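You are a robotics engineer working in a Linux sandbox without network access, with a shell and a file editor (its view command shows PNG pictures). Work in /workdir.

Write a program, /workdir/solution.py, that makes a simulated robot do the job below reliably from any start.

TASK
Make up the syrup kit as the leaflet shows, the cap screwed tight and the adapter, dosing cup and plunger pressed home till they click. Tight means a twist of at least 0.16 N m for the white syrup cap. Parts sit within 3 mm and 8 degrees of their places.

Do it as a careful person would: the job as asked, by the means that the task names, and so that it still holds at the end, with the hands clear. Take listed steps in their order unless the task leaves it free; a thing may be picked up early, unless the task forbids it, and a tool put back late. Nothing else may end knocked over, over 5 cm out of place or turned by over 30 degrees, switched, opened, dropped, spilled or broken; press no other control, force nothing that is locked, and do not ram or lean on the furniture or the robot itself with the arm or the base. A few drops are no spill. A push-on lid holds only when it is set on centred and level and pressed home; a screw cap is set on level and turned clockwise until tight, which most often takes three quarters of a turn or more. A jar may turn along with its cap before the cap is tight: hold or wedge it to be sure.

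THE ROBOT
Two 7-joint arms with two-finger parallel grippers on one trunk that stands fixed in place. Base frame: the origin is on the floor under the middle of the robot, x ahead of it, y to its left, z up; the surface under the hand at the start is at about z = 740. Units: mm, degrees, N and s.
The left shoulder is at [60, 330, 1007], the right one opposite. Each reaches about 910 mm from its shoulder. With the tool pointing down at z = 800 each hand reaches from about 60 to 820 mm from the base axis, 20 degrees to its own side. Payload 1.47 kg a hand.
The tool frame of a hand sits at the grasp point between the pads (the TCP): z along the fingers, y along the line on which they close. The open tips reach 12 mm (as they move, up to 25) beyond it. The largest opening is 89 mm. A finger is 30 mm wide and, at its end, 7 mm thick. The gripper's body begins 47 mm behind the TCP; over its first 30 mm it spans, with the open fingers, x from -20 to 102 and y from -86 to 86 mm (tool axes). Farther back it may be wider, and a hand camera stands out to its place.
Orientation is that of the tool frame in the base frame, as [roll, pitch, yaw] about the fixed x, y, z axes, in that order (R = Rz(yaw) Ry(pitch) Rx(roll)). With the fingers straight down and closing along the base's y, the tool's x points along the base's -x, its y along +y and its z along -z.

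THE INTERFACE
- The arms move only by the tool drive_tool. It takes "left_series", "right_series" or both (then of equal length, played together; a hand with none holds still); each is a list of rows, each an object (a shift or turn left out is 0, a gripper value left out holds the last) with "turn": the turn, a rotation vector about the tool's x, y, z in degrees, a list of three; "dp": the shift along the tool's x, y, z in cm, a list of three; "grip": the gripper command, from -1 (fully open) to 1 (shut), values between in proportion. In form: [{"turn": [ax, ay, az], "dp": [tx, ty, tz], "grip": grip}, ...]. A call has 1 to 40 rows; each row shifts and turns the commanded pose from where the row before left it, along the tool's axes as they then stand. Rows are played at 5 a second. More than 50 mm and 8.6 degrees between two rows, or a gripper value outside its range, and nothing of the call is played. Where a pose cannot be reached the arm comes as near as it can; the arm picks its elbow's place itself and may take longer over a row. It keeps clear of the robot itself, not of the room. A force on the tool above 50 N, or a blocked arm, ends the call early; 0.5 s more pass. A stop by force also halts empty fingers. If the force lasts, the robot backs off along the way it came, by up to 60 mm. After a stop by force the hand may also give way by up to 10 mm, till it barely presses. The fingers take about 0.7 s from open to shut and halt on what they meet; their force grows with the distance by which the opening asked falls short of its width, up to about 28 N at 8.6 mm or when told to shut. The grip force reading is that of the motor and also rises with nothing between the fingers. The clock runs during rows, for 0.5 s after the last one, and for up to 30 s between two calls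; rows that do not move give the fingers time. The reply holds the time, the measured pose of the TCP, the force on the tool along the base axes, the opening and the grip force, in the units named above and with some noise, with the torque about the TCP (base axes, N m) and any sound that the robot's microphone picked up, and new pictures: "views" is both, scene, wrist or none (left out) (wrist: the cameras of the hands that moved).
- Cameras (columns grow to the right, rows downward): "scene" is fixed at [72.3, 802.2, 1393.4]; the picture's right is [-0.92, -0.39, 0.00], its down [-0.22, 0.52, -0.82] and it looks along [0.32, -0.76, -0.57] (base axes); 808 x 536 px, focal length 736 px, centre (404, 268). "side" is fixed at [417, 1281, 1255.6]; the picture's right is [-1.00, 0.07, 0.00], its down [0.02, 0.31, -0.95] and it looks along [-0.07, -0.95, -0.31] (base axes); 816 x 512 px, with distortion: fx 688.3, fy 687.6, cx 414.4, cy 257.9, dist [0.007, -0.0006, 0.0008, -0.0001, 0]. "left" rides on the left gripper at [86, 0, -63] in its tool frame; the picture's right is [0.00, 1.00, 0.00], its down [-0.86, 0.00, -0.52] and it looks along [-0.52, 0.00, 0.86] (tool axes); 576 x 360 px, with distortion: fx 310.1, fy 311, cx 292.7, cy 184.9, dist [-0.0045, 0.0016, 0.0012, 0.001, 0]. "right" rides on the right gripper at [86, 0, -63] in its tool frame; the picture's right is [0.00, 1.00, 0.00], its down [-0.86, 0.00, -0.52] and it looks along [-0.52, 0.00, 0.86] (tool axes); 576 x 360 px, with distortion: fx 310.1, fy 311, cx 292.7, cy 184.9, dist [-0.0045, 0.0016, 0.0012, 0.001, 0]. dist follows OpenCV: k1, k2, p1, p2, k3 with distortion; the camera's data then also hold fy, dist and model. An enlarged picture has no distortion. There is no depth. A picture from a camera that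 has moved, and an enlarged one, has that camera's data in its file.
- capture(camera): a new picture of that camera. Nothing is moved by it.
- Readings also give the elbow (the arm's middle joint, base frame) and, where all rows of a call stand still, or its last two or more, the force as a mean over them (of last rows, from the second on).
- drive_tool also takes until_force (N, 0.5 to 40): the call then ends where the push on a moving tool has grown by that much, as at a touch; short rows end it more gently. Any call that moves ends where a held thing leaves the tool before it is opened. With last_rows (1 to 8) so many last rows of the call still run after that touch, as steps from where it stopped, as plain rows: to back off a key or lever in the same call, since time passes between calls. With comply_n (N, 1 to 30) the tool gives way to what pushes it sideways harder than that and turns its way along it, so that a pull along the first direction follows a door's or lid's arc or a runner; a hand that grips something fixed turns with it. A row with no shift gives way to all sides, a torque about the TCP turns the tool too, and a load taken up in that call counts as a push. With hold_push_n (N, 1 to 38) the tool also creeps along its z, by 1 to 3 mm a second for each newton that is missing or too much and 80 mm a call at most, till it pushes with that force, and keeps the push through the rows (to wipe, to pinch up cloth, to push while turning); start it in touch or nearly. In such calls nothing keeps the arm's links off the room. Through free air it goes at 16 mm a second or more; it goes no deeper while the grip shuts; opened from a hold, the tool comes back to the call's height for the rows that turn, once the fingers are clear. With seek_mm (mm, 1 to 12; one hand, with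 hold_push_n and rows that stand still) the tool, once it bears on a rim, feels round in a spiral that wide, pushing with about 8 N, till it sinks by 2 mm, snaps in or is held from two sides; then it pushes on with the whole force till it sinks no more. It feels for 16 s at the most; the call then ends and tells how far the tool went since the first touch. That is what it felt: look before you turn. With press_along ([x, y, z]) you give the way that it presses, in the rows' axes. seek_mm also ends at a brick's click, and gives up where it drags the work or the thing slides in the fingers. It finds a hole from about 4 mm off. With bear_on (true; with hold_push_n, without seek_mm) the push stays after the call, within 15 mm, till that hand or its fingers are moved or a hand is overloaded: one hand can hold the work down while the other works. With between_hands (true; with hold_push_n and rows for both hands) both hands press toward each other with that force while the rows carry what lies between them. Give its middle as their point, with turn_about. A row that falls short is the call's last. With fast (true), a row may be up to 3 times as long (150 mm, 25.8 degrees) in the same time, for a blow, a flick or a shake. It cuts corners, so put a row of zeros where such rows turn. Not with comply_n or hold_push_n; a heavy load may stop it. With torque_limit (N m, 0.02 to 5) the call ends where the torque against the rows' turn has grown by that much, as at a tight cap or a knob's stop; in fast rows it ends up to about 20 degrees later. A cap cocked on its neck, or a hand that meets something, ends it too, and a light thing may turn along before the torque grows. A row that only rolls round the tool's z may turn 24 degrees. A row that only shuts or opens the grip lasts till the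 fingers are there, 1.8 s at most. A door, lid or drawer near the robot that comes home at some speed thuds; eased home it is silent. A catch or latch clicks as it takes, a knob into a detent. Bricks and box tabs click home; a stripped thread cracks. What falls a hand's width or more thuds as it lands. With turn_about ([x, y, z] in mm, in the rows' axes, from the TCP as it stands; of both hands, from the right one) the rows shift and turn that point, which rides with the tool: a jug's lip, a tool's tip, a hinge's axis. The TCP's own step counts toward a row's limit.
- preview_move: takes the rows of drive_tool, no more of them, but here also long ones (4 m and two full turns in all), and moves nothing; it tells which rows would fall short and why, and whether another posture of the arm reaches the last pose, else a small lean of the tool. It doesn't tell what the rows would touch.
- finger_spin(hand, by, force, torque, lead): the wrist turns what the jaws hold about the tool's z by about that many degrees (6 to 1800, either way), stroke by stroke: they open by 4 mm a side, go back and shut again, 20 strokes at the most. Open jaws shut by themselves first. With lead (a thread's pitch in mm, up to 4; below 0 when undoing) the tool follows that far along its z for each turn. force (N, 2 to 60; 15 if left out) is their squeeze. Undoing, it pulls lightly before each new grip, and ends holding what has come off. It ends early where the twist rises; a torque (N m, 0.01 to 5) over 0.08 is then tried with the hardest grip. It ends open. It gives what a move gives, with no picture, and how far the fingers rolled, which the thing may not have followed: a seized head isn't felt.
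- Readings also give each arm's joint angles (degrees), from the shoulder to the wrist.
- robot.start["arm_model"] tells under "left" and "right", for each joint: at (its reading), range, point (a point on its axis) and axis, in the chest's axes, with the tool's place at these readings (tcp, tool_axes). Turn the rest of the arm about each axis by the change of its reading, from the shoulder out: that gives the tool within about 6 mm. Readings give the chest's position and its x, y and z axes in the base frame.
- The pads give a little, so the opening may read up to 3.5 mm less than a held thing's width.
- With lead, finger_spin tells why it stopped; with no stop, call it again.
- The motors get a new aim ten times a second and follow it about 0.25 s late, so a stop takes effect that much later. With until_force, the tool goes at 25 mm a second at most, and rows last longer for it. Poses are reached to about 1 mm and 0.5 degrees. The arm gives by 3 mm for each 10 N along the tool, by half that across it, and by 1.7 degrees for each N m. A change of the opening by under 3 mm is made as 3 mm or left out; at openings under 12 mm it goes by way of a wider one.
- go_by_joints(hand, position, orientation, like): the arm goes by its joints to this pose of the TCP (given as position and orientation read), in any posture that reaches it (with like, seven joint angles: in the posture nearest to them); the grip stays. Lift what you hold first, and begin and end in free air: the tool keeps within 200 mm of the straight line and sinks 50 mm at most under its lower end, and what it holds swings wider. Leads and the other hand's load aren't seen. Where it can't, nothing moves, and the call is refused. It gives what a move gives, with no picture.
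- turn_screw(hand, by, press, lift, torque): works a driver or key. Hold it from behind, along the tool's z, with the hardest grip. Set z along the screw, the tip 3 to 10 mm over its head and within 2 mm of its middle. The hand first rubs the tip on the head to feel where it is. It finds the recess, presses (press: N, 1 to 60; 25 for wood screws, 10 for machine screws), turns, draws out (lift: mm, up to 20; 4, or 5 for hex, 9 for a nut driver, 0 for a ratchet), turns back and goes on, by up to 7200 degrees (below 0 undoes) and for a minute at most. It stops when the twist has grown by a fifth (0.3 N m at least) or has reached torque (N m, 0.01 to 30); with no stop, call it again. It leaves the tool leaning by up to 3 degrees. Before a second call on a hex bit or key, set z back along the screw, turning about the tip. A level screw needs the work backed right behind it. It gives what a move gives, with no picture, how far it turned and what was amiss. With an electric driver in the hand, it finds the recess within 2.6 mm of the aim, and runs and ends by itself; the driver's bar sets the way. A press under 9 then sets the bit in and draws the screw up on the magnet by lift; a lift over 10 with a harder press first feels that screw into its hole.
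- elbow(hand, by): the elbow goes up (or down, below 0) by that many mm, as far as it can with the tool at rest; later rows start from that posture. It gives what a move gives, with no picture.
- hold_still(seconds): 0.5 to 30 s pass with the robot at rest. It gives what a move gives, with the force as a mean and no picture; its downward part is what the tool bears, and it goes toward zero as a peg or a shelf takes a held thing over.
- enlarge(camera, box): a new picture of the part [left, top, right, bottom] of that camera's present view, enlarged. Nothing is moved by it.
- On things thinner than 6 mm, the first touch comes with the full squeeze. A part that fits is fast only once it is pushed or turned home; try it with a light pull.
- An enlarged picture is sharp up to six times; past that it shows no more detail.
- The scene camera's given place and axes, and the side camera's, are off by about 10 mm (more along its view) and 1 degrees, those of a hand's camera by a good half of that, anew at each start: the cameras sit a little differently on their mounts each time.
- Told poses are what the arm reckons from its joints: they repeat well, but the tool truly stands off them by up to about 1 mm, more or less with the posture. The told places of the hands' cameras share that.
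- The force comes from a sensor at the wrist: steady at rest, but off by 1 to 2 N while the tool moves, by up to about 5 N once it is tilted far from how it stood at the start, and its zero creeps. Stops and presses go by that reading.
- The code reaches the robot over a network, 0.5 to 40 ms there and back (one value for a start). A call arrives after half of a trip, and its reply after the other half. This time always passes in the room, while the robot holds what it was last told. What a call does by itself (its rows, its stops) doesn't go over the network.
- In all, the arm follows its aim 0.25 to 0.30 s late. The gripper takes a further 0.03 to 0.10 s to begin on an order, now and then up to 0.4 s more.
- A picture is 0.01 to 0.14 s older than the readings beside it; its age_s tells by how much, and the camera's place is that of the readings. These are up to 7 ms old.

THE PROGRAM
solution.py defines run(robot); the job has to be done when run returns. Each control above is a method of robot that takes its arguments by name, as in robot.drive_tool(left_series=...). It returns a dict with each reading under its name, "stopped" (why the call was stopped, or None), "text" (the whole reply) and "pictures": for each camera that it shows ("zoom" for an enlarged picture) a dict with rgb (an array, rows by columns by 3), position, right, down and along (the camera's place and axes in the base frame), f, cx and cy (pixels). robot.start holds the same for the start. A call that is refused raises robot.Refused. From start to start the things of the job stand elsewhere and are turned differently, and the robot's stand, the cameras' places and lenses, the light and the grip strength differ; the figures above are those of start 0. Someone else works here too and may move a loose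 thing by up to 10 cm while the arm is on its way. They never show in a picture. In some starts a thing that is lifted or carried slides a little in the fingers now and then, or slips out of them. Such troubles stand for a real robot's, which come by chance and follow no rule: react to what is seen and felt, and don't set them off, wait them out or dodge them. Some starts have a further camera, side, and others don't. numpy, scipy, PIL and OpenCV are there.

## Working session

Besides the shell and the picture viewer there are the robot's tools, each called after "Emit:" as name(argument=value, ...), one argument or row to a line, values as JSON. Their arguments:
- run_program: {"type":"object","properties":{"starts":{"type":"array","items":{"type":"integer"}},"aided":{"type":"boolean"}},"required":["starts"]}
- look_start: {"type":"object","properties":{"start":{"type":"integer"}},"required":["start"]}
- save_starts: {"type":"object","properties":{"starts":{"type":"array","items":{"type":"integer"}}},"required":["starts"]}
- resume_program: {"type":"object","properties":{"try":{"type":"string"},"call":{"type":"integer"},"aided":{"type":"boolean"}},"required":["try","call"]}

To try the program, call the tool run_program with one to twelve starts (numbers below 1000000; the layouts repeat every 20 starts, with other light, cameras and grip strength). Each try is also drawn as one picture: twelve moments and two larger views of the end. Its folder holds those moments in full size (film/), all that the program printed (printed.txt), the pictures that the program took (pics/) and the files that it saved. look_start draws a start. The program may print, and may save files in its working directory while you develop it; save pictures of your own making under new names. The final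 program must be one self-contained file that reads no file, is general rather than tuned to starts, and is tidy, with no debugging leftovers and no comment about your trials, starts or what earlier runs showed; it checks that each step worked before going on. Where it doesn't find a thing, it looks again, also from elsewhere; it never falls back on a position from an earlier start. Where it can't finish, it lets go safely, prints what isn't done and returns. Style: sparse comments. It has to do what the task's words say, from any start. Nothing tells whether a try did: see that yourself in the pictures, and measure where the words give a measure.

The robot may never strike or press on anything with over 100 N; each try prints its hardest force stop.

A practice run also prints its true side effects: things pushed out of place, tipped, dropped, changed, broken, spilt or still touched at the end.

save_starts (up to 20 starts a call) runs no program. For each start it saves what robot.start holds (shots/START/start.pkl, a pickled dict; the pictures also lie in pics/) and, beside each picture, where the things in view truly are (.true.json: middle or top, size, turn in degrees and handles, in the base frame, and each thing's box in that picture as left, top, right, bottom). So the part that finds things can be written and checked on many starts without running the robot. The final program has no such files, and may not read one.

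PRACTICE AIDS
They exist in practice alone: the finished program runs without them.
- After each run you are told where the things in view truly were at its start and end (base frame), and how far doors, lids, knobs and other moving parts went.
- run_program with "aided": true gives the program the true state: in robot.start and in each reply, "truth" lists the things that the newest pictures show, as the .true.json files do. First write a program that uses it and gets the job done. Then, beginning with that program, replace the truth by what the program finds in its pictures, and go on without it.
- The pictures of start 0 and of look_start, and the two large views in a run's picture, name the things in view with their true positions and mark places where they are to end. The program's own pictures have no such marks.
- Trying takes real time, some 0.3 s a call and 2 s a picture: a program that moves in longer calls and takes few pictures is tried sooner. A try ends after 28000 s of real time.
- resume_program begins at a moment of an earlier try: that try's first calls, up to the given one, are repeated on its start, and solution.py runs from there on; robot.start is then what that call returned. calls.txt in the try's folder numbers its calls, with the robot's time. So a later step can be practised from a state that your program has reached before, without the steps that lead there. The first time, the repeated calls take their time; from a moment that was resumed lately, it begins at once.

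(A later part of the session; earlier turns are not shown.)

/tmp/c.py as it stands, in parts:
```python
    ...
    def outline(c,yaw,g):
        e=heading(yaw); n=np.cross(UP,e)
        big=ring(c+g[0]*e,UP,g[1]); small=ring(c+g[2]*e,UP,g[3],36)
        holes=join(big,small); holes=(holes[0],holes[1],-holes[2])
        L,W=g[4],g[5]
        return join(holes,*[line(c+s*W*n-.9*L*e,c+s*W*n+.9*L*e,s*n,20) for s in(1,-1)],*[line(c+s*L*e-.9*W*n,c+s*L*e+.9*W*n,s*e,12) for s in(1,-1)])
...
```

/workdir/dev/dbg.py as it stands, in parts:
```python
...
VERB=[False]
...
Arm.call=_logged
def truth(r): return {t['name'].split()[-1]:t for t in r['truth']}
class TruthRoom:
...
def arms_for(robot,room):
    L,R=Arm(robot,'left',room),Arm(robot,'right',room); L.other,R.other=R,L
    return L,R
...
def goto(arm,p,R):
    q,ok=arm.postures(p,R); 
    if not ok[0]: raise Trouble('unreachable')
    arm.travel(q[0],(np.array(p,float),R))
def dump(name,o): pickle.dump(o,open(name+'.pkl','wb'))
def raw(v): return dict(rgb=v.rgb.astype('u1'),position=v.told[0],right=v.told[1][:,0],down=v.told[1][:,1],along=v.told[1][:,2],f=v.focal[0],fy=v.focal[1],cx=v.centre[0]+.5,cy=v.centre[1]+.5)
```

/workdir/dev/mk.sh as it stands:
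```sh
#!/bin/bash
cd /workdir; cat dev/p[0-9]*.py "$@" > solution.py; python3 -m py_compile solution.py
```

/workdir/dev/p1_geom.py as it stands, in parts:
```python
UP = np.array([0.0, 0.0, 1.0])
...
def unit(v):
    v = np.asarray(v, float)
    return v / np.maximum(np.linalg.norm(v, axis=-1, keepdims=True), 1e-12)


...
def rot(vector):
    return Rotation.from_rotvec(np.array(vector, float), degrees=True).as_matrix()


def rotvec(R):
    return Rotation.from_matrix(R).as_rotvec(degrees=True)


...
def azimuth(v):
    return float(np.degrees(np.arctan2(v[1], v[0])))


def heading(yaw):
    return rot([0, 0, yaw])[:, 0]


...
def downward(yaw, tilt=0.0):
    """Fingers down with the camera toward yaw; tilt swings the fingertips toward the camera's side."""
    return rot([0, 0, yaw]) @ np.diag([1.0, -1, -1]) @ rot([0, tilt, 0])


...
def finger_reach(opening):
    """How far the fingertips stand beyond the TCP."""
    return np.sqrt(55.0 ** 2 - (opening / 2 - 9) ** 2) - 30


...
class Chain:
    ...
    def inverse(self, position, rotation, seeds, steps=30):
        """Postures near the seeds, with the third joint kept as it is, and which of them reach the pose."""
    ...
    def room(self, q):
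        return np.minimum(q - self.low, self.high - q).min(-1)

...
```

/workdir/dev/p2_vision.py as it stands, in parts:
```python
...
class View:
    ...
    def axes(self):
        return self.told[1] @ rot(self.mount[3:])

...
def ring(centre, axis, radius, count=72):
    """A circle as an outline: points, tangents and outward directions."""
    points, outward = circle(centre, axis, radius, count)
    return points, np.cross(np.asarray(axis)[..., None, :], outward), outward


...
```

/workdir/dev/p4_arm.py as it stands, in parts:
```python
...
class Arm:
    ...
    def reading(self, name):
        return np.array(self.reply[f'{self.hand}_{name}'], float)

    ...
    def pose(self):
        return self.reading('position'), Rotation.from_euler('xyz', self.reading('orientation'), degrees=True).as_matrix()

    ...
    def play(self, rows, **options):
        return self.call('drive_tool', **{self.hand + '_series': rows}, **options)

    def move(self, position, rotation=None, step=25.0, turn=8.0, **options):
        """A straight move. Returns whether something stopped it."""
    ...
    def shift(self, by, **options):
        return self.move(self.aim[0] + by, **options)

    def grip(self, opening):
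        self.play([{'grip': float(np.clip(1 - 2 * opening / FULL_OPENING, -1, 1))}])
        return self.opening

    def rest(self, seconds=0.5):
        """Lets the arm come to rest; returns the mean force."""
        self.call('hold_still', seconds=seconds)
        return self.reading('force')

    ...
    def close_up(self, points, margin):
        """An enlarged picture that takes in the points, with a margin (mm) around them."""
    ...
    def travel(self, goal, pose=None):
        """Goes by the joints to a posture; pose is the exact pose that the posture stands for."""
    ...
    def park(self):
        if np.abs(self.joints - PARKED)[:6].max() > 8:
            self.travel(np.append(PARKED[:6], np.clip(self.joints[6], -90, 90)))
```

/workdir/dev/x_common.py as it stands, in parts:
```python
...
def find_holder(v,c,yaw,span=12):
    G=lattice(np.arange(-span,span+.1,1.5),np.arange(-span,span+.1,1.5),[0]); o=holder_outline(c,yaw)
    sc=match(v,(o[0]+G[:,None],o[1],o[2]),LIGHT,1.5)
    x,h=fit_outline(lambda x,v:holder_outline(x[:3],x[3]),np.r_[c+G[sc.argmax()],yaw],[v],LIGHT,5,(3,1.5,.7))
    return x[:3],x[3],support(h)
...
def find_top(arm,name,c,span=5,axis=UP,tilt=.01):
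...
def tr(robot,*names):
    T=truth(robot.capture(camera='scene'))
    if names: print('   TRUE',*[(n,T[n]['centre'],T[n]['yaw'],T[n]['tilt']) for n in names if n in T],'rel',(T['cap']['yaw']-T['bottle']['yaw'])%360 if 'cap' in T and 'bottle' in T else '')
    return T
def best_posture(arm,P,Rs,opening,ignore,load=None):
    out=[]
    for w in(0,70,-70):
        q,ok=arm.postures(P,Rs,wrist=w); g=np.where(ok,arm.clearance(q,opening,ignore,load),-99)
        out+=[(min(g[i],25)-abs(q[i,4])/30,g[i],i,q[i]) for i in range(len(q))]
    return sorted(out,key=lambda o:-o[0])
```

```bash
cd /workdir; cut -c1-190 runs/017_start12/printed.txt | sed 's/; the commanded.*//' | head -42; ls runs/017_start12/pics
```

```text
   TRUE ('cap', [455.0, 63.0, 841.0], 67.0, 1) ('bottle', [456.0, 63.0, 799.0], -135.0, 1) rel 202.0
  l drive t 138.0 [454.5, 64.2, 855.1] F [0.1, -0.1, -0.4] T [0.03, 0.03, 0.0] w 50.0 0.0
  l drive t 139.7 [453.6, 64.4, 985.1] F [0.4, -0.1, -0.4] T [0.02, 0.05, -0.01] w 50.0 0.0
   TRUE ('cap', [456.0, 64.0, 841.0], 67.0, 0) ('bottle', [456.0, 64.0, 799.0], -135.0, 0) rel 202.0
[(-120, 16), (-120, 16), (-150, 16), (-150, 16), (-105, 16), (-105, 16), (-105, 16), (-165, 16), (-165, 16), (-165, 16), (-90, 16), (-90, 16), (-90, 16), (-180, 16), (-180, 16), (-180, 16), 
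-120 [ 42.01  18.55   0.   130.58 145.97  26.87  20.51]
  l go_by t 142.1 [391.1, 228.2, 1073.2] F [0.6, -0.1, -0.3] T [0.02, 0.08, 0.0] w 50.0 0.1
  l go_by t 143.4 [268.8, 329.5, 1100.9] F [0.2, -0.1, 0.2] T [0.03, 0.03, 0.0] w 50.0 0.1
  r drive t 144.6 [268.2, -329.7, 1101.0] F [0.1, 0.2, -0.2] T [-0.03, 0.01, 0.0] w 59.9 0.0
  r go_by t 146.2 [352.6, -96.8, 1094.6] F [0.4, 0.9, -0.1] T [-0.09, 0.04, 0.04] w 59.9 0.1
  r go_by t 147.9 [433.5, 16.9, 1046.4] F [0.4, 0.8, 0.1] T [-0.06, 0.02, 0.03] w 59.9 0.1
  r go_by t 149.6 [425.2, 12.0, 847.8] F [-0.4, 0.8, 0.2] T [-0.07, -0.01, -0.07] w 59.9 0.1
  r drive t 152.5 [449.8, 54.1, 814.2] F [-0.2, 0.3, 0.8] T [-0.14, 0.04, -0.04] w 59.9 0.1
  r drive t 153.6 [449.8, 54.0, 814.3] F [-0.4, 0.7, 0.5] T [-0.1, 0.01, -0.07] w 38.9 26.9
   TRUE ('cap', [456.0, 64.0, 841.0], 67.0, 0) ('bottle', [456.0, 64.0, 799.0], -135.0, 0) ('holder', [454.0, 41.0, 766.0], -95.0, 0) rel 202.0
[66.89]
  l go_by t 155.4 [456.1, 66.1, 970.7] F [0.3, -0.4, -1.0] T [0.04, 0.05, -0.01] w 50.0 0.1
  l drive t 156.8 [456.5, 65.8, 887.3] F [0.1, -0.2, -0.1] T [0.03, 0.01, -0.01] w 50.0 0.0
  l drive t 159.1 [456.5, 66.4, 861.8] F [0.3, 0.0, -0.4] T [0.01, 0.05, -0.01] w 50.0 0.1
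  l drive t 160.8 [456.3, 67.4, 861.9] F [0.2, 0.2, -0.2] T [0.0, 0.07, -0.02] w 31.1 26.4
   TRUE ('cap', [456.0, 64.0, 841.0], 67.0, 0) ('bottle', [456.0, 64.0, 799.0], -135.0, 0) ('holder', [454.0, 41.0, 766.0], -95.0, 0) rel 202.0
  l drive t 161.9 [456.4, 67.4, 861.8] F [-0.1, 0.2, -0.2] T [0.03, 0.04, -0.14] w 31.1 27.0 stop 3 (left): the torque grew by the amount asked
0.1 [-0.07, -0.02, 0.04]
   TRUE ('cap', [456.0, 64.0, 841.0], 65.0, 0) ('bottle', [456.0, 64.0, 799.0], -135.0, 0) rel 200.0
  l hold_ t 162.9 [456.4, 67.4, 861.8] F [0.2, -0.1, -0.2] T [0.06, 0.07, -0.14] w 31.1 26.5
  l drive t 163.8 [456.4, 67.4, 861.9] F [0.4, -0.2, -0.2] T [0.03, 0.06, -0.02] w 41.9 0.0
  l drive t 164.6 [456.3, 67.4, 861.8] F [0.4, -0.2, -0.1] T [0.03, 0.06, -0.01] w 41.9 0.1
  l drive t 165.5 [456.3, 67.4, 861.9] F [0.3, -0.2, -0.1] T [0.03, 0.05, -0.02] w 31.1 26.3
  l drive t 166.8 [456.7, 67.4, 861.9] F [0.3, 0.0, -0.1] T [0.02, 0.07, -0.12] w 31.1 27.2 stop 3 (left): the torque grew by the amount asked
0.16 [-0.1, 0.0, 0.04]
   TRUE ('cap', [456.0, 64.0, 841.0], 61.0, 0) ('bottle', [456.0, 64.0, 799.0], -135.0, 0) rel 196.0
  l hold_ t 167.9 [456.6, 67.4, 861.8] F [0.4, 0.0, -0.1] T [0.02, 0.07, -0.14] w 31.1 27.2
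  l drive t 168.8 [456.6, 67.4, 861.9] F [0.5, -0.2, -0.3] T [0.02, 0.07, -0.02] w 42.5 0.1
  l drive t 169.6 [456.3, 67.5, 861.8] F [0.2, -0.1, -0.2] T [0.02, 0.04, 0.0] w 42.5 0.0
  l drive t 171.0 [456.3, 67.4, 861.9] F [0.4, -0.4, -0.2] T [0.05, 0.06, -0.01] w 31.1 26.9
  l drive t 172.4 [457.0, 67.3, 862.0] F [0.3, -0.1, 0.0] T [0.01, 0.05, -0.04] w 31.1 26.6 stop 3 (left): the torque grew by the amount asked
0.22 [-0.09, -0.01, -0.03]
   TRUE ('cap', [456.0, 64.0, 841.0], 56.0, 0) ('bottle', [456.0, 64.0, 799.0], -135.0, 0) rel 191.0
  l hold_ t 173.4 [457.0, 67.3, 862.0] F [0.2, -0.2, -0.1] T [0.02, 0.03, -0.06] w 31.1 27.1
  l drive t 174.4 [457.1, 67.3, 862.0] F [0.2, -0.3, -0.3] T [0.04, 0.04, -0.01] w 42.5 0.0
  l drive t 175.1 [455.9, 67.4, 861.8] F [0.2, -0.3, -0.1] T [0.05, 0.02, -0.01] w 42.5 0.1
  l drive t 176.1 [456.3, 67.4, 861.9] F [0.8, 0.0, -0.1] T [0.05, 0.03, 0.05] w 31.7 27.2
156_scene.json
156_scene.png
159_scene.json
159_scene.png
169_scene.json
169_scene.png
170_right.json
170_right.png
175_scene.json
175_scene.png
176_zoom.json
176_zoom.png
178_scene.json
178_scene.png
184_scene.json
184_scene.png
190_scene.json
190_scene.png
196_scene.json
196_scene.png
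202_scene.json
202_scene.png
208_scene.json
208_scene.png
```

```bash
cd /workdir; grep -n " 160\.[0-9] s" runs/017_start12/calls.txt; cat > dev/e9.py <<'EOF'
def run(robot):
    T=tr(robot); room=TruthRoom(T); L,R=arms_for(robot,room)
    ax=-UP@L.pose[1]; L.rest(); z0=L.reply['left_torque'][2],L.reply['right_torque'][2]; R0=L.pose[1]
    for k in range(15):
        L.play([{'turn':(ax*1).tolist()}]*2,turn_about=[0,0,18]); t1=L.reply['left_torque'][2]-z0[0],L.reply['right_torque'][2]-z0[1]
        L.rest(); T=truth(robot.capture(camera='scene'))
        print(k,'hand %.1f'%rotvec(L.pose[1]@R0.T)[2],'T %.2f %.2f'%t1,'rest %.2f %.2f'%(L.reply['left_torque'][2]-z0[0],L.reply['right_torque'][2]-z0[1]),'cap',T['cap']['yaw'],'rel',(T['cap']['yaw']-T['bottle']['yaw'])%360,L.reply['left_force'],L.opening)
EOF
dev/mk.sh dev/dbg.py dev/x_common.py dev/e9.py
```

```text
146:146 160.8 s drive_tool
147:147 160.8 s capture
148:148 160.8 s enlarge
```

View /workdir/runs/017_start12/pics/176_zoom.png

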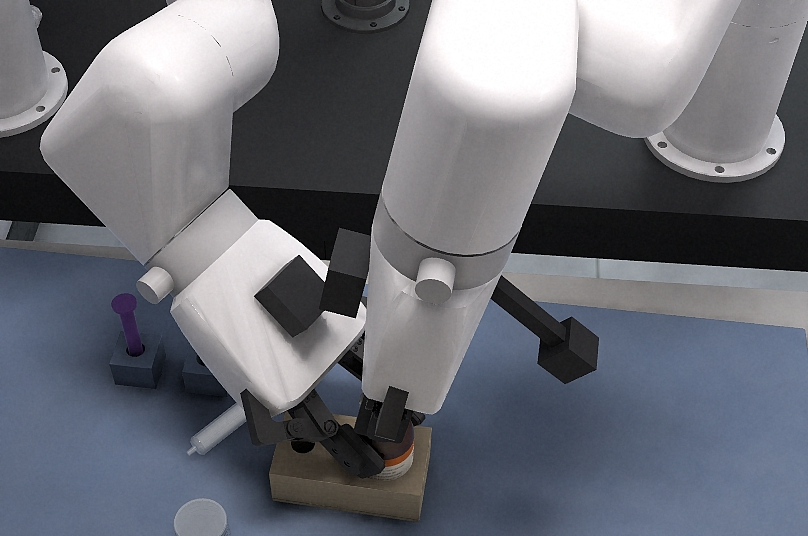

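Emit:
resume_program(
  try="017_start12",
  call=146,
  aided=true,
)

```text
start 12: the program ran to its end; ended at 191 s after 47 calls; force stops 0; side effects: syrup bottle is still touched; syrup cap is still touched; picture: runs/018_start12/film.png
truly, at the start (base frame, mm): beige kit holder middle [451.0, 43.0, 766.0], turned -93.0 degrees; brown syrup bottle middle [351.0, 102.0, 795.0], turned -47.0 degrees; oral syringe barrel middle [423.0, -48.0, 758.0], turned -134.0 degrees; teal neck adapter middle [441.0, 234.0, 754.0], turned -175.0 degrees; white syrup cap middle [376.0, 208.0, 758.0], turned -53.0 degrees; clear dosing cup middle [509.0, -56.0, 759.0], turned 81.0 degrees; purple plunger middle [373.0, -128.0, 788.0], turned -93.0 degrees; syrup work board middle [421.0, 45.0, 757.0], turned -93.0 degrees; syrup leaflet middle [744.0, 62.0, 873.0], turned -87.0 degrees
truly, at the end (base frame, mm): beige kit holder middle [454.0, 41.0, 766.0], turned -95.0 degrees; brown syrup bottle middle [456.0, 63.0, 799.0], turned -136.0 degrees; oral syringe barrel middle [420.0, -52.0, 758.0], turned -135.0 degrees; white syrup cap middle [456.0, 63.0, 841.0], turned 43.0 degrees; clear dosing cup middle [509.0, -56.0, 759.0], turned 81.0 degrees; purple plunger middle [373.0, -128.0, 788.0], turned -93.0 degrees; syrup work board middle [421.0, 45.0, 757.0], turned -93.0 degrees; syrup leaflet middle [744.0, 62.0, 873.0], turned -87.0 degrees
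0 hand -1.5 T 0.11 -0.12 rest 0.11 -0.11 cap 65.0 rel 200.0 [0.1, 0.0, -0.1] 31.1
1 hand -3.6 T 0.14 -0.12 rest 0.13 -0.13 cap 63.0 rel 198.0 [0.3, -0.4, -0.2] 31.1
2 hand -5.6 T 0.15 -0.15 rest 0.15 -0.17 cap 62.0 rel 197.0 [0.7, -0.5, -0.1] 31.1
3 hand -7.3 T 0.18 -0.16 rest 0.16 -0.15 cap 60.0 rel 195.0 [0.5, -0.5, -0.2] 31.1
4 hand -9.2 T 0.21 -0.19 rest 0.19 -0.17 cap 58.0 rel 193.0 [0.5, -0.5, 0.1] 31.1
5 hand -11.2 T 0.20 -0.19 rest 0.18 -0.17 cap 57.0 rel 192.0 [0.5, -0.6, 0.0] 31.1
6 hand -13.3 T 0.22 -0.22 rest 0.22 -0.20 cap 55.0 rel 190.0 [0.2, 0.2, -0.4] 31.1
7 hand -15.4 T 0.27 -0.26 rest 0.24 -0.23 cap 53.0 rel 188.0 [0.2, -0.1, -0.4] 31.1
8 hand -17.0 T 0.28 -0.29 rest 0.27 -0.24 cap 51.0 rel 186.0 [0.4, 0.0, -0.2] 31.1
9 hand -19.1 T 0.29 -0.27 rest 0.28 -0.29 cap 49.0 rel 184.0 [0.6, -0.2, -0.2] 31.1
10 hand -20.9 T 0.30 -0.28 rest 0.30 -0.27 cap 47.0 rel 182.0 [0.7, -0.4, -0.3] 31.1
11 hand -23.2 T 0.30 -0.28 rest 0.26 -0.25 cap 45.0 rel 180.0 [0.0, -0.4, -0.2] 31.1
12 hand -24.8 T 0.39 -0.38 rest 0.39 -0.37 cap 43.0 rel 178.0 [0.1, -0.5, -0.2] 31.1
13 hand -26.7 T 0.47 -0.48 rest 0.43 -0.40 cap 43.0 rel 178.0 [0.4, -0.4, -0.2] 31.1
14 hand -28.7 T 0.56 -0.54 rest 0.55 -0.50 cap 43.0 rel 179.0 [1.2, -0.6, -0.2] 30.8
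```

```bash
cd /workdir; tail -2 runs/018_start12/calls.txt; cat >> dev/x_common.py <<'EOF'
def bear(a,force,spot,give=.2):
    out=unit((a.pose[0]-a.chain.points[0])*[1,1,0]); F=a.reading('force')
    slide=(spot-a.pose[0]+.15*F)*[1,1,0]-out*give*(force-max(F[2],0))
    a.play([{'dp':(slide@a.pose[1]/30).tolist()}]*3+[{}]*2,hold_push_n=force,bear_on=True)
    print('   off',a.pose[0]-spot)
def resync(a):
    a.travel(a.joints,a.pose)
EOF
cat > dev/e10.py <<'EOF'
def run(robot):
    T=tr(robot); room=TruthRoom(T); L,R=arms_for(robot,room); a=L
    a.mount[:]=[-5.46,1.19,5.61,-.39,.17,-.4]; yaw=-130; Rd=downward(yaw)
    L.grip(50); L.shift([0,0,120]); L.park(); R.grip(60); R.shift(-70*R.pose[1][:,2]); R.shift([0,0,80]); R.park()
    T=tr(robot,'cap','cup'); room=L.room=R.room=TruthRoom(T); cap=room.things['cap'].top
    top=room.things['cup'].top; goto(a,top+[0,0,85],Rd); a.grip(52); a.rest(); top,_=find_top(a,'cup',top,6)
    p=top+UP*(finger_reach(36)-10); a.move(p+[0,0,16]); a.move(p,until_force=5); VERB[0]=True
    for w in(38,34,30,26,0): a.grip(w)
    held=(top-a.pose[0])@a.pose[1]*[1,0,1]; del room.things['cup']
    def over(target,held,height,gap,back=0):
        return target+UP*(height+gap)-Rd@held-back*Rd[:,0]
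    VERB[0]=False; a.shift([0,0,120]); a.move(over(cap,held,21,15,40)); a.rest()
    cap,_=find_top(a,'cap',cap-[0,0,.9]); cap[2]=851; dump('held_cup',dict(view=raw(a.close_up(ring(a.pose[0]+Rd@held,UP,18)[0],12)),mount=a.mount.copy(),pose=a.pose,held=held))
    a.move(over(cap,held,21,3)); a.rest(); print(a.pose[0]-a.aim[0]); VERB[0]=True
    a.move(over(cap,held,21,-22),until_force=3,step=2); print('cup top over cap',a.pose[0]+Rd@held-cap); tr(robot,'cap','cup')
    a.grip(50); a.shift([0,0,40]); a.grip(0); tr(robot,'cap','cup'); a.move(cap+[0,0,24.3+22]); a.move(cap+[0,0,20],until_force=3,step=2)
    spot=a.pose[0]
    for F in(6,12,18,24,30):
        bear(a,F,spot)
        if 'heard' in a.reply['text']: break
    tr(robot,'cap','cup','holder'); a.shift([0,0,40]); print(a.pose[0]-spot); print([k for k in a.reply if 'left' not in k and 'right' not in k]);print(a.reply.get('heard'),a.reply.get('sound'))
EOF
dev/mk.sh dev/dbg.py dev/x_common.py dev/e10.py
```

```text
192 191.5 s hold_still
193 191.5 s capture
```

Emit:
resume_program(
  try="018_start12",
  call=193,
  aided=true,
)

```text
start 12: the program crashed; ended at 205 s after 12 calls; force stops 0; side effects: none; picture: runs/019_start12/film.png
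truly, at the start (base frame, mm): beige kit holder middle [451.0, 43.0, 766.0], turned -93.0 degrees; brown syrup bottle middle [351.0, 102.0, 795.0], turned -47.0 degrees; oral syringe barrel middle [423.0, -48.0, 758.0], turned -134.0 degrees; teal neck adapter middle [441.0, 234.0, 754.0], turned -175.0 degrees; white syrup cap middle [376.0, 208.0, 758.0], turned -53.0 degrees; clear dosing cup middle [509.0, -56.0, 759.0], turned 81.0 degrees; purple plunger middle [373.0, -128.0, 788.0], turned -93.0 degrees; syrup work board middle [421.0, 45.0, 757.0], turned -93.0 degrees; syrup leaflet middle [744.0, 62.0, 873.0], turned -87.0 degrees
truly, at the end (base frame, mm): beige kit holder middle [454.0, 41.0, 766.0], turned -95.0 degrees; brown syrup bottle middle [456.0, 64.0, 799.0], turned -135.0 degrees; oral syringe barrel middle [420.0, -52.0, 758.0], turned -135.0 degrees; white syrup cap middle [456.0, 64.0, 841.0], turned 44.0 degrees; clear dosing cup middle [509.0, -56.0, 759.0], turned 81.0 degrees; purple plunger middle [373.0, -128.0, 788.0], turned -93.0 degrees
   TRUE ('cap', [456.0, 64.0, 841.0], 44.0, 0) ('cup', [509.0, -56.0, 759.0], 81.0, 0) rel 179.0
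Traceback (most recent call last):
  File "solution.py", line 603, in run
    T=tr(robot,'cap','cup'); room=L.room=R.room=TruthRoom(T); cap=room.things['cap'].top
                                                ~~~~~~~~~^^^
  File "solution.py", line 515, in __init__
    t=T[n]; c=np.array(t['centre']); size=list(t['size'])
      ~^^^
KeyError: 'board'
```

```bash
cd /workdir; python3 - <<'EOF'
s=open('dev/dbg.py').read()
s=s.replace("def truth(r): return {t['name'].split()[-1]:t for t in r['truth']}","KNOWN={}\ndef truth(r):\n    KNOWN.update({t['name'].split()[-1]:t for t in r.get('truth',[])}); return dict(KNOWN)")
open('dev/dbg.py','w').write(s)
EOF
dev/mk.sh dev/dbg.py dev/x_common.py dev/e10.py
```

```text
(no output)
```

Emit:
resume_program(
  try="018_start12",
  call=193,
  aided=true,
)

```text
start 12: the program ran to its end; ended at 239 s after 44 calls; force stops 0; side effects: none; picture: runs/020_start12/film.png
truly, at the start (base frame, mm): beige kit holder middle [451.0, 43.0, 766.0], turned -93.0 degrees; brown syrup bottle middle [351.0, 102.0, 795.0], turned -47.0 degrees; oral syringe barrel middle [423.0, -48.0, 758.0], turned -134.0 degrees; teal neck adapter middle [441.0, 234.0, 754.0], turned -175.0 degrees; white syrup cap middle [376.0, 208.0, 758.0], turned -53.0 degrees; clear dosing cup middle [509.0, -56.0, 759.0], turned 81.0 degrees; purple plunger middle [373.0, -128.0, 788.0], turned -93.0 degrees; syrup work board middle [421.0, 45.0, 757.0], turned -93.0 degrees; syrup leaflet middle [744.0, 62.0, 873.0], turned -87.0 degrees
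truly, at the end (base frame, mm): beige kit holder middle [454.0, 41.0, 766.0], turned -95.0 degrees; brown syrup bottle middle [456.0, 64.0, 799.0], turned -135.0 degrees; oral syringe barrel middle [420.0, -52.0, 758.0], turned -135.0 degrees; white syrup cap middle [456.0, 64.0, 841.0], turned 44.0 degrees; clear dosing cup middle [456.0, 64.0, 842.0], turned 81.0 degrees; purple plunger middle [373.0, -128.0, 788.0], turned -93.0 degrees; syrup work board middle [421.0, 45.0, 757.0], turned -93.0 degrees; syrup leaflet middle [744.0, 62.0, 873.0], turned -87.0 degrees
   TRUE ('cap', [456.0, 64.0, 841.0], 44.0, 0) ('cup', [509.0, -56.0, 759.0], 81.0, 0) rel 179.0
   top cup [509.66 -54.72 768.79] sup 0.99 moved [ 0.66  1.28 -1.21]
  l drive t 215.2 [510.0, -54.9, 782.6] F [0.5, -0.1, -0.3] T [0.01, 0.07, 0.0] w 38.0 0.1
  l drive t 215.9 [510.0, -54.9, 782.6] F [0.4, -0.2, -0.1] T [0.02, 0.05, 0.0] w 35.6 4.0
  l drive t 216.9 [510.0, -54.9, 782.6] F [0.2, -0.2, -0.2] T [0.02, 0.03, -0.01] w 35.3 15.7
  l drive t 217.6 [510.0, -54.9, 782.6] F [0.3, -0.2, -0.4] T [0.02, 0.05, 0.0] w 34.7 25.6
  l drive t 218.4 [510.0, -54.9, 782.6] F [0.3, -0.4, -0.5] T [0.05, 0.04, 0.0] w 34.7 25.6
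   top cap [456.94  64.93 850.48] sup 0.9 moved [0.94 0.93 0.38]
[0.31 0.4  0.09]
  l drive t 226.3 [457.5, 65.2, 884.2] F [0.3, -0.1, 0.2] T [0.03, 0.08, 0.0] w 34.7 25.7 stop 5 (left): FORCE
cup top over cap [ 0.51  0.2  19.39]
   TRUE ('cap', [456.0, 64.0, 841.0], 44.0, 0) ('cup', [457.0, 64.0, 861.0], 81.0, 0) rel 179.0
  l drive t 227.2 [457.5, 65.2, 884.2] F [0.4, -0.1, -0.2] T [0.02, 0.06, 0.0] w 49.7 0.1
  l drive t 228.2 [457.1, 65.1, 924.3] F [0.5, -0.2, -0.4] T [0.04, 0.08, 0.0] w 49.7 0.1
  l drive t 229.3 [457.2, 65.0, 924.4] F [0.4, -0.3, -0.2] T [0.06, 0.06, 0.0] w 0.0 22.0
   TRUE ('cap', [456.0, 64.0, 841.0], 44.0, 0) ('cup', [456.0, 64.0, 843.0], 81.0, 0) rel 179.0
  l drive t 230.3 [456.3, 64.5, 897.0] F [0.4, -0.4, -0.2] T [0.05, 0.05, 0.0] w 0.0 21.9
  l drive t 233.4 [457.0, 64.6, 877.9] F [0.3, -0.4, 0.4] T [0.02, 0.02, 0.0] w 0.0 20.5 stop 13 (left): FORCE
  l drive t 235.0 [457.4, 64.6, 877.5] F [0.2, -0.1, 5.6] T [0.02, 0.06, 0.0] w 0.0 21.1
   off [ 0.4  0.  -0.4]
  l drive t 236.5 [457.3, 64.3, 877.1] F [0.4, -0.1, 12.0] T [0.07, 0.05, 0.0] w 0.0 21.3
   off [ 0.3 -0.3 -0.8]
  l drive t 238.1 [457.3, 64.8, 875.7] F [0.6, 0.1, 17.8] T [0.0, 0.07, 0.0] w 0.0 20.9 heard: snap
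   off [ 0.3  0.2 -2.2]
   TRUE ('cap', [456.0, 64.0, 841.0], 44.0, 0) ('cup', [456.0, 64.0, 841.0], 81.0, 0) ('holder', [454.0, 41.0, 766.0], -95.0, 0) rel 179.0
  l drive t 239.0 [453.7, 66.5, 903.7] F [0.4, 0.0, -0.6] T [0.01, 0.04, 0.0] w 0.0 21.6
[-3.3  1.9 25.8]
['stopped', 'text', 'time', 'chest position', 'chest axes', 'truth', 'pictures']
None None
```

```bash
cd /workdir; tail -1 runs/020_start12/calls.txt; cat > dev/e11.py <<'EOF'
def run(robot):
    T=tr(robot); L,R=arms_for(robot,None); a=L; L.room=R.room=room=TruthRoom(T); print(T['barrel'])
    a.mount[:]=[-5.46,1.19,5.61,-.39,.17,-.4]
    a.shift([0,0,60]); a.grip(32)
    t=T['barrel']; ax=rot([0,0,t['yaw']])@rot([t['tilt'],0,0])@UP; top=np.array(t['centre'])+38*ax; print(ax,top)
    H=room.things['holder']; hc=H.centre+[0,0,18]; hy=azimuth(H.axes[:,0]); hole=hc+34.07*heading(hy)
    plans=[]
    for beta in(45,55,65,75,85,-45,-55,-65,-75,-85):
        b=np.radians(beta); la=np.array([-np.sin(b),0,-np.cos(b)]); y=unit(np.cross(ax,UP)); 
        for s in(1,-1):
            Rg=np.array([ax,s*y,np.cross(ax,s*y)]).T@np.array([la,[0,1,0],np.cross(la,[0,1,0])])
            if Rg[2,2]>-.3: continue
            d=4+(15.5+10.5*abs(np.cos(b)))/abs(np.sin(b)); G=top-d*ax
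            s_=min(9,(G[2]-750.5-15.5*abs(Rg[2,0]))/-Rg[2,2]); p=G+Rg[:,2]*(s_-25)
            o=best_posture(a,p[None],Rg[None],32,('other arm',))[0]
            held=(top-p)@Rg
            Rs=np.array([downward(w,-beta) for w in range(0,360,15)]); P=hole+UP*(76-25)-Rs@held
            o2=best_posture(a,P,Rs,30,('other arm',))[0]
            print(beta,'s %.1f'%s_,'pick %.1f'%o[1],o[3].round(),'place %.1f'%o2[1],o2[3].round())
            if o[1]>.5 and o2[1]>2: plans.append((abs(beta),p,Rg,o[3],held,la,Rs[o2[2]],o2[3]))
    _,p,Rg,q,held,la,Rp,qp=sorted(plans,key=lambda k:k[0])[0]; print(held,la,Rp@la)
    p0=p-60*Rg[:,2]; a.travel(a.chain.inverse(p0,Rg,q)[0][0],(p0,Rg)); a.rest()
    dump('hover_barrel',dict(view=raw(a.close_up([top,top-76*ax],18)),mount=a.mount.copy(),top=top,axis=ax))
    VERB[0]=True; a.move(p-15*Rg[:,2]); a.move(p,until_force=5); a.grip(0); a.shift([0,0,70])
    if a.opening<5: return
    VERB[0]=False;p1=hole+UP*(76+25)-Rp@held; a.travel(a.chain.inverse(p1,Rp,qp)[0][0],(p1,Rp)); a.rest()
    v=a.close_up(H.outline(),10); hc,hy,s=find_holder(v,hc,hy); print('holder',hc,hy,s); 
    if s>.5: hole=hc+34.07*heading(hy)
    P,Q=a.pose; dump('held_barrel',dict(view=raw(a.close_up([P+Q@held,P+Q@(held-76*la)],14)),mount=a.mount.copy(),pose=a.pose,held=held,axis=la)); tr(robot,'barrel','holder')
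    VERB[0]=True; a.move(hole+UP*(76+2)-Rp@held); a.move(hole+UP*(76-36)-Rp@held,until_force=3,step=4); print('tip z',(a.pose[0]+Rp@held)[2]-76); tr(robot,'barrel')
    a.grip(32); a.shift(-50*Rp[:,2]); a.shift([0,0,50]); T=tr(robot,'barrel'); print(T['barrel'])
EOF
dev/mk.sh dev/dbg.py dev/x_common.py dev/e11.py
```

```text
237 239.0 s drive_tool
```

Emit:
resume_program(
  try="020_start12",
  call=237,
  aided=true,
)

```text
start 12: the program crashed; ended at 258 s after 16 calls; force stops 0; side effects: syrup barrel is still touched; picture: runs/021_start12/film.png
truly, at the start (base frame, mm): beige kit holder middle [451.0, 43.0, 766.0], turned -93.0 degrees; brown syrup bottle middle [351.0, 102.0, 795.0], turned -47.0 degrees; oral syringe barrel middle [423.0, -48.0, 758.0], turned -134.0 degrees; teal neck adapter middle [441.0, 234.0, 754.0], turned -175.0 degrees; white syrup cap middle [376.0, 208.0, 758.0], turned -53.0 degrees; clear dosing cup middle [509.0, -56.0, 759.0], turned 81.0 degrees; purple plunger middle [373.0, -128.0, 788.0], turned -93.0 degrees; syrup work board middle [421.0, 45.0, 757.0], turned -93.0 degrees; syrup leaflet middle [744.0, 62.0, 873.0], turned -87.0 degrees
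truly, at the end (base frame, mm): beige kit holder middle [454.0, 41.0, 766.0], turned -95.0 degrees; brown syrup bottle middle [456.0, 63.0, 799.0], turned -135.0 degrees; oral syringe barrel middle [486.0, -71.0, 789.0], turned -162.0 degrees; white syrup cap middle [456.0, 63.0, 841.0], turned 44.0 degrees; clear dosing cup middle [456.0, 63.0, 842.0], turned 99.0 degrees; purple plunger middle [373.0, -128.0, 788.0], turned -93.0 degrees; syrup work board middle [421.0, 45.0, 757.0], turned -93.0 degrees; syrup leaflet middle [744.0, 62.0, 873.0], turned -87.0 degrees
.  138.   -6.    4. -173.] place 10.7 [ 57.  74.   0.  39. -35. 123. 144.]
-75 s 6.2 pick -99.0 [  47.   20.    0.  130.   -1.   20. -177.] place 12.4 [ 67.  29.   0. 129. -92.  73. 157.]
-85 s 9.0 pick -99.0 [  47.   24.    0.  120.   -0.   36. -178.] place 12.2 [ 69.  36.   0. 126. -94.  84. 162.]
[-25.75   0.     2.28] [-0.71  0.   -0.71] [ 0. -0.  1.]
  l drive t 248.7 [399.7, -31.7, 791.2] F [-0.2, -0.5, -0.1] T [0.07, -0.01, 0.05] w 32.0 0.0
  l drive t 249.8 [402.2, -34.0, 789.2] F [-0.3, -0.5, 1.4] T [0.03, -0.01, 0.05] w 32.0 0.1 stop 1 (left): FORCE
  l drive t 250.7 [400.7, -33.7, 789.1] F [-1.2, -1.6, 2.3] T [0.01, -0.04, 0.06] w 14.0 26.5
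  l drive t 251.9 [400.9, -33.4, 857.9] F [-0.4, -0.6, -0.5] T [0.07, -0.04, 0.06] w 14.0 27.2
Traceback (most recent call last):
  File "solution.py", line 486, in travel
    self.call('go_by_joints', hand=self.hand, position=self.aim[0].tolist(), like=q.tolist(),
    ~~~~~~~~~^^^^^^^^^^^^^^^^^^^^^^^^^^^^^^^^^^^^^^^^^^^^^^^^^^^^^^^^^^^^^^^^^^^^^^^^^^^^^^^^
  File "solution.py", line 504, in _logged
    r=_call(self,control,**a); h=self.hand
  File "solution.py", line 375, in call
    self.reply = self.other.reply = getattr(self.robot, control)(**arguments)
                                    ~~~~~~~~~~~~~~~~~~~~~~~~~~~~^^^^^^^^^^^^^
Refused: it found no way there; nothing moved

During handling of the above exception, another exception occurred:

Traceback (most recent call last):
  File "solution.py", line 626, in run
    VERB[0]=False;p1=hole+UP*(76+25)-Rp@held; a.travel(a.chain.inverse(p1,Rp,qp)[0][0],(p1,Rp)); a.rest()
                                              ~~~~~~~~^^^^^^^^^^^^^^^^^^^^^^^^^^^^^^^^^^^^^^^^^
  File "solution.py", line 490, in travel
    raise Trouble(f'the {self.hand} arm refused a move: {refusal}')
<run_path>.Trouble: the left arm refused a move: it found no way there; nothing moved
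```

```bash
cd /workdir; head -16 runs/021_start12/printed.txt | cut -c1-200; tail -12 runs/021_start12/calls.txt; ls runs/021_start12/film
```

```text
{'name': 'oral syringe barrel', 'centre': [420.0, -52.0, 758.0], 'size': [26.0, 26.0, 76.0], 'yaw': -135.0, 'tilt': 85, 'foot_top_z': [738.0, 778.0]}
[-0.7   0.7   0.09] [393.23 -25.23 761.31]
45 s -3.0 pick 2.7 [ 48.  25.   0. 148.   4. -33.  -1.] place 7.4 [ 41.  73.   0.  29.  -3. 123.  -4.]
55 s 0.5 pick 3.5 [ 49.  20.   0. 144.   8. -14.  -4.] place 9.3 [ 55.  60.   0.  59. -29. 109. -32.]
65 s 3.5 pick 3.9 [ 46.  18.   0. 138.  -6.   4.   7.] place 0.1 [ 57.  74.   0.  39. -35. 123. -36.]
75 s 6.2 pick 3.5 [ 47.  20.   0. 130.  -1.  20.   3.] place -19.9 [ 62.  67.   0.  59. -46. 115. -37.]
85 s 9.0 pick 3.1 [ 47.  24.   0. 120.  -0.  36.   2.] place -29.7 [ 12.  58.   0.  82.  60. 106.  33.]
-45 s -3.0 pick -99.0 [ 48.  25.   0. 148.   4. -33. 179.] place 7.4 [ 46.  65.   0.  44. -11. 115. 165.]
-55 s 0.5 pick 3.5 [  37.   23.    0.  126. -116.   -4.  -70.] place 9.3 [ 55.  60.   0.  59. -29. 109. 148.]
-65 s 3.5 pick -99.0 [  46.   18.    0.  138.   -6.    4. -173.] place 10.7 [ 57.  74.   0.  39. -35. 123. 144.]
-75 s 6.2 pick -99.0 [  47.   20.    0.  130.   -1.   20. -177.] place 12.4 [ 67.  29.   0. 129. -92.  73. 157.]
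-85 s 9.0 pick -99.0 [  47.   24.    0.  120.   -0.   36. -178.] place 12.2 [ 69.  36.   0. 126. -94.  84. 162.]
[-25.75   0.     2.28] [-0.71  0.   -0.71] [ 0. -0.  1.]
  l drive t 248.7 [399.7, -31.7, 791.2] F [-0.2, -0.5, -0.1] T [0.07, -0.01, 0.05] w 32.0 0.0
  l drive t 249.8 [402.2, -34.0, 789.2] F [-0.3, -0.5, 1.4] T [0.03, -0.01, 0.05] w 32.0 0.1 stop 1 (left): FORCE
  l drive t 250.7 [400.7, -33.7, 789.1] F [-1.2, -1.6, 2.3] T [0.01, -0.04, 0.06] w 14.0 26.5
241 244.2 s go_by_joints
242 245.7 s go_by_joints
243 246.7 s go_by_joints
244 247.7 s hold_still
245 247.8 s enlarge
246 248.7 s drive_tool
247 249.8 s drive_tool
248 250.7 s drive_tool
249 251.9 s drive_tool
250 253.4 s go_by_joints
251 255.7 s go_by_joints
252 257.9 s go_by_joints
00_191s.png
01_202s.png
02_202s.png
03_213s.png
04_224s.png
05_224s.png
06_237s.png
07_237s.png
08_240s.png
09_253s.png
10_253s.png
11_258s.png
```

View /workdir/runs/021_start12/film.png

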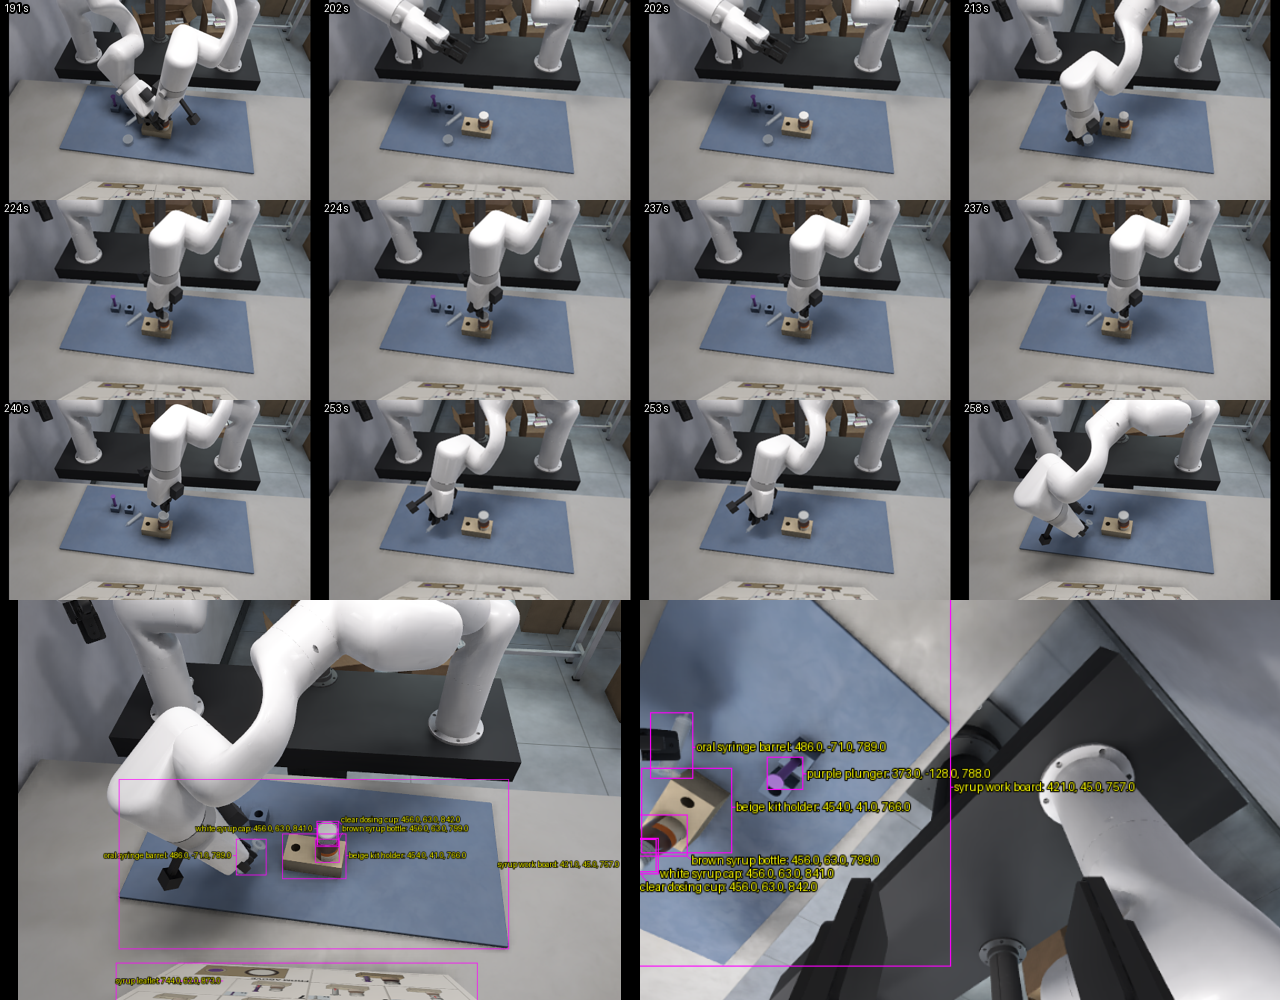

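```bash
cd /workdir; cat dev/sheet.py; for r in 010 012 020 021; do ls runs/${r}_start12/pics/*zoom.png | tr '\n' ' '; echo; done; python3 dev/sheet.py view/a.png 4 400 $(ls runs/010_start12/pics/*zoom.png | sed -n '5,14p') $(ls runs/012_start12/pics/*zoom.png | tail -2) $(ls runs/020_start12/pics/*zoom.png | tail -3) $(ls runs/021_start12/pics/*zoom.png | tail -1)
```

```text
import sys, cv2, numpy as np
out, cols, w = sys.argv[1], int(sys.argv[2]), int(sys.argv[3])
ims=[]
for f in sys.argv[4:]:
    im=cv2.imread(f); h=int(w*0.625) if im.shape[1]==576 or True else 0
    s=min(w/im.shape[1],h/im.shape[0]); im=cv2.resize(im,None,fx=s,fy=s,interpolation=cv2.INTER_AREA)
    c=np.zeros((h,w,3),np.uint8); c[:im.shape[0],:im.shape[1]]=im[:h,:w]
    cv2.putText(c,f.split('/')[-1][:-4],(4,14),0,.45,(0,255,255),1); ims.append(c)
while len(ims)%cols: ims.append(np.zeros_like(ims[0]))
cv2.imwrite(out,np.vstack([np.hstack(ims[i:i+cols]) for i in range(0,len(ims),cols)]))
runs/010_start12/pics/008_zoom.png runs/010_start12/pics/012_zoom.png runs/010_start12/pics/015_zoom.png runs/010_start12/pics/019_zoom.png runs/010_start12/pics/024_zoom.png runs/010_start12/pics/031_zoom.png runs/010_start12/pics/036_zoom.png runs/010_start12/pics/037_zoom.png runs/010_start12/pics/046_zoom.png runs/010_start12/pics/051_zoom.png runs/010_start12/pics/058_zoom.png runs/010_start12/pics/063_zoom.png runs/010_start12/pics/064_zoom.png runs/010_start12/pics/073_zoom.png runs/010_start12/pics/088_zoom.png runs/010_start12/pics/094_zoom.png runs/010_start12/pics/101_zoom.png runs/010_start12/pics/106_zoom.png runs/010_start12/pics/107_zoom.png 
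runs/012_start12/pics/090_zoom.png runs/012_start12/pics/097_zoom.png runs/012_start12/pics/104_zoom.png runs/012_start12/pics/109_zoom.png 
runs/020_start12/pics/247_zoom.png runs/020_start12/pics/259_zoom.png runs/020_start12/pics/260_zoom.png 
runs/021_start12/pics/286_zoom.png 
```

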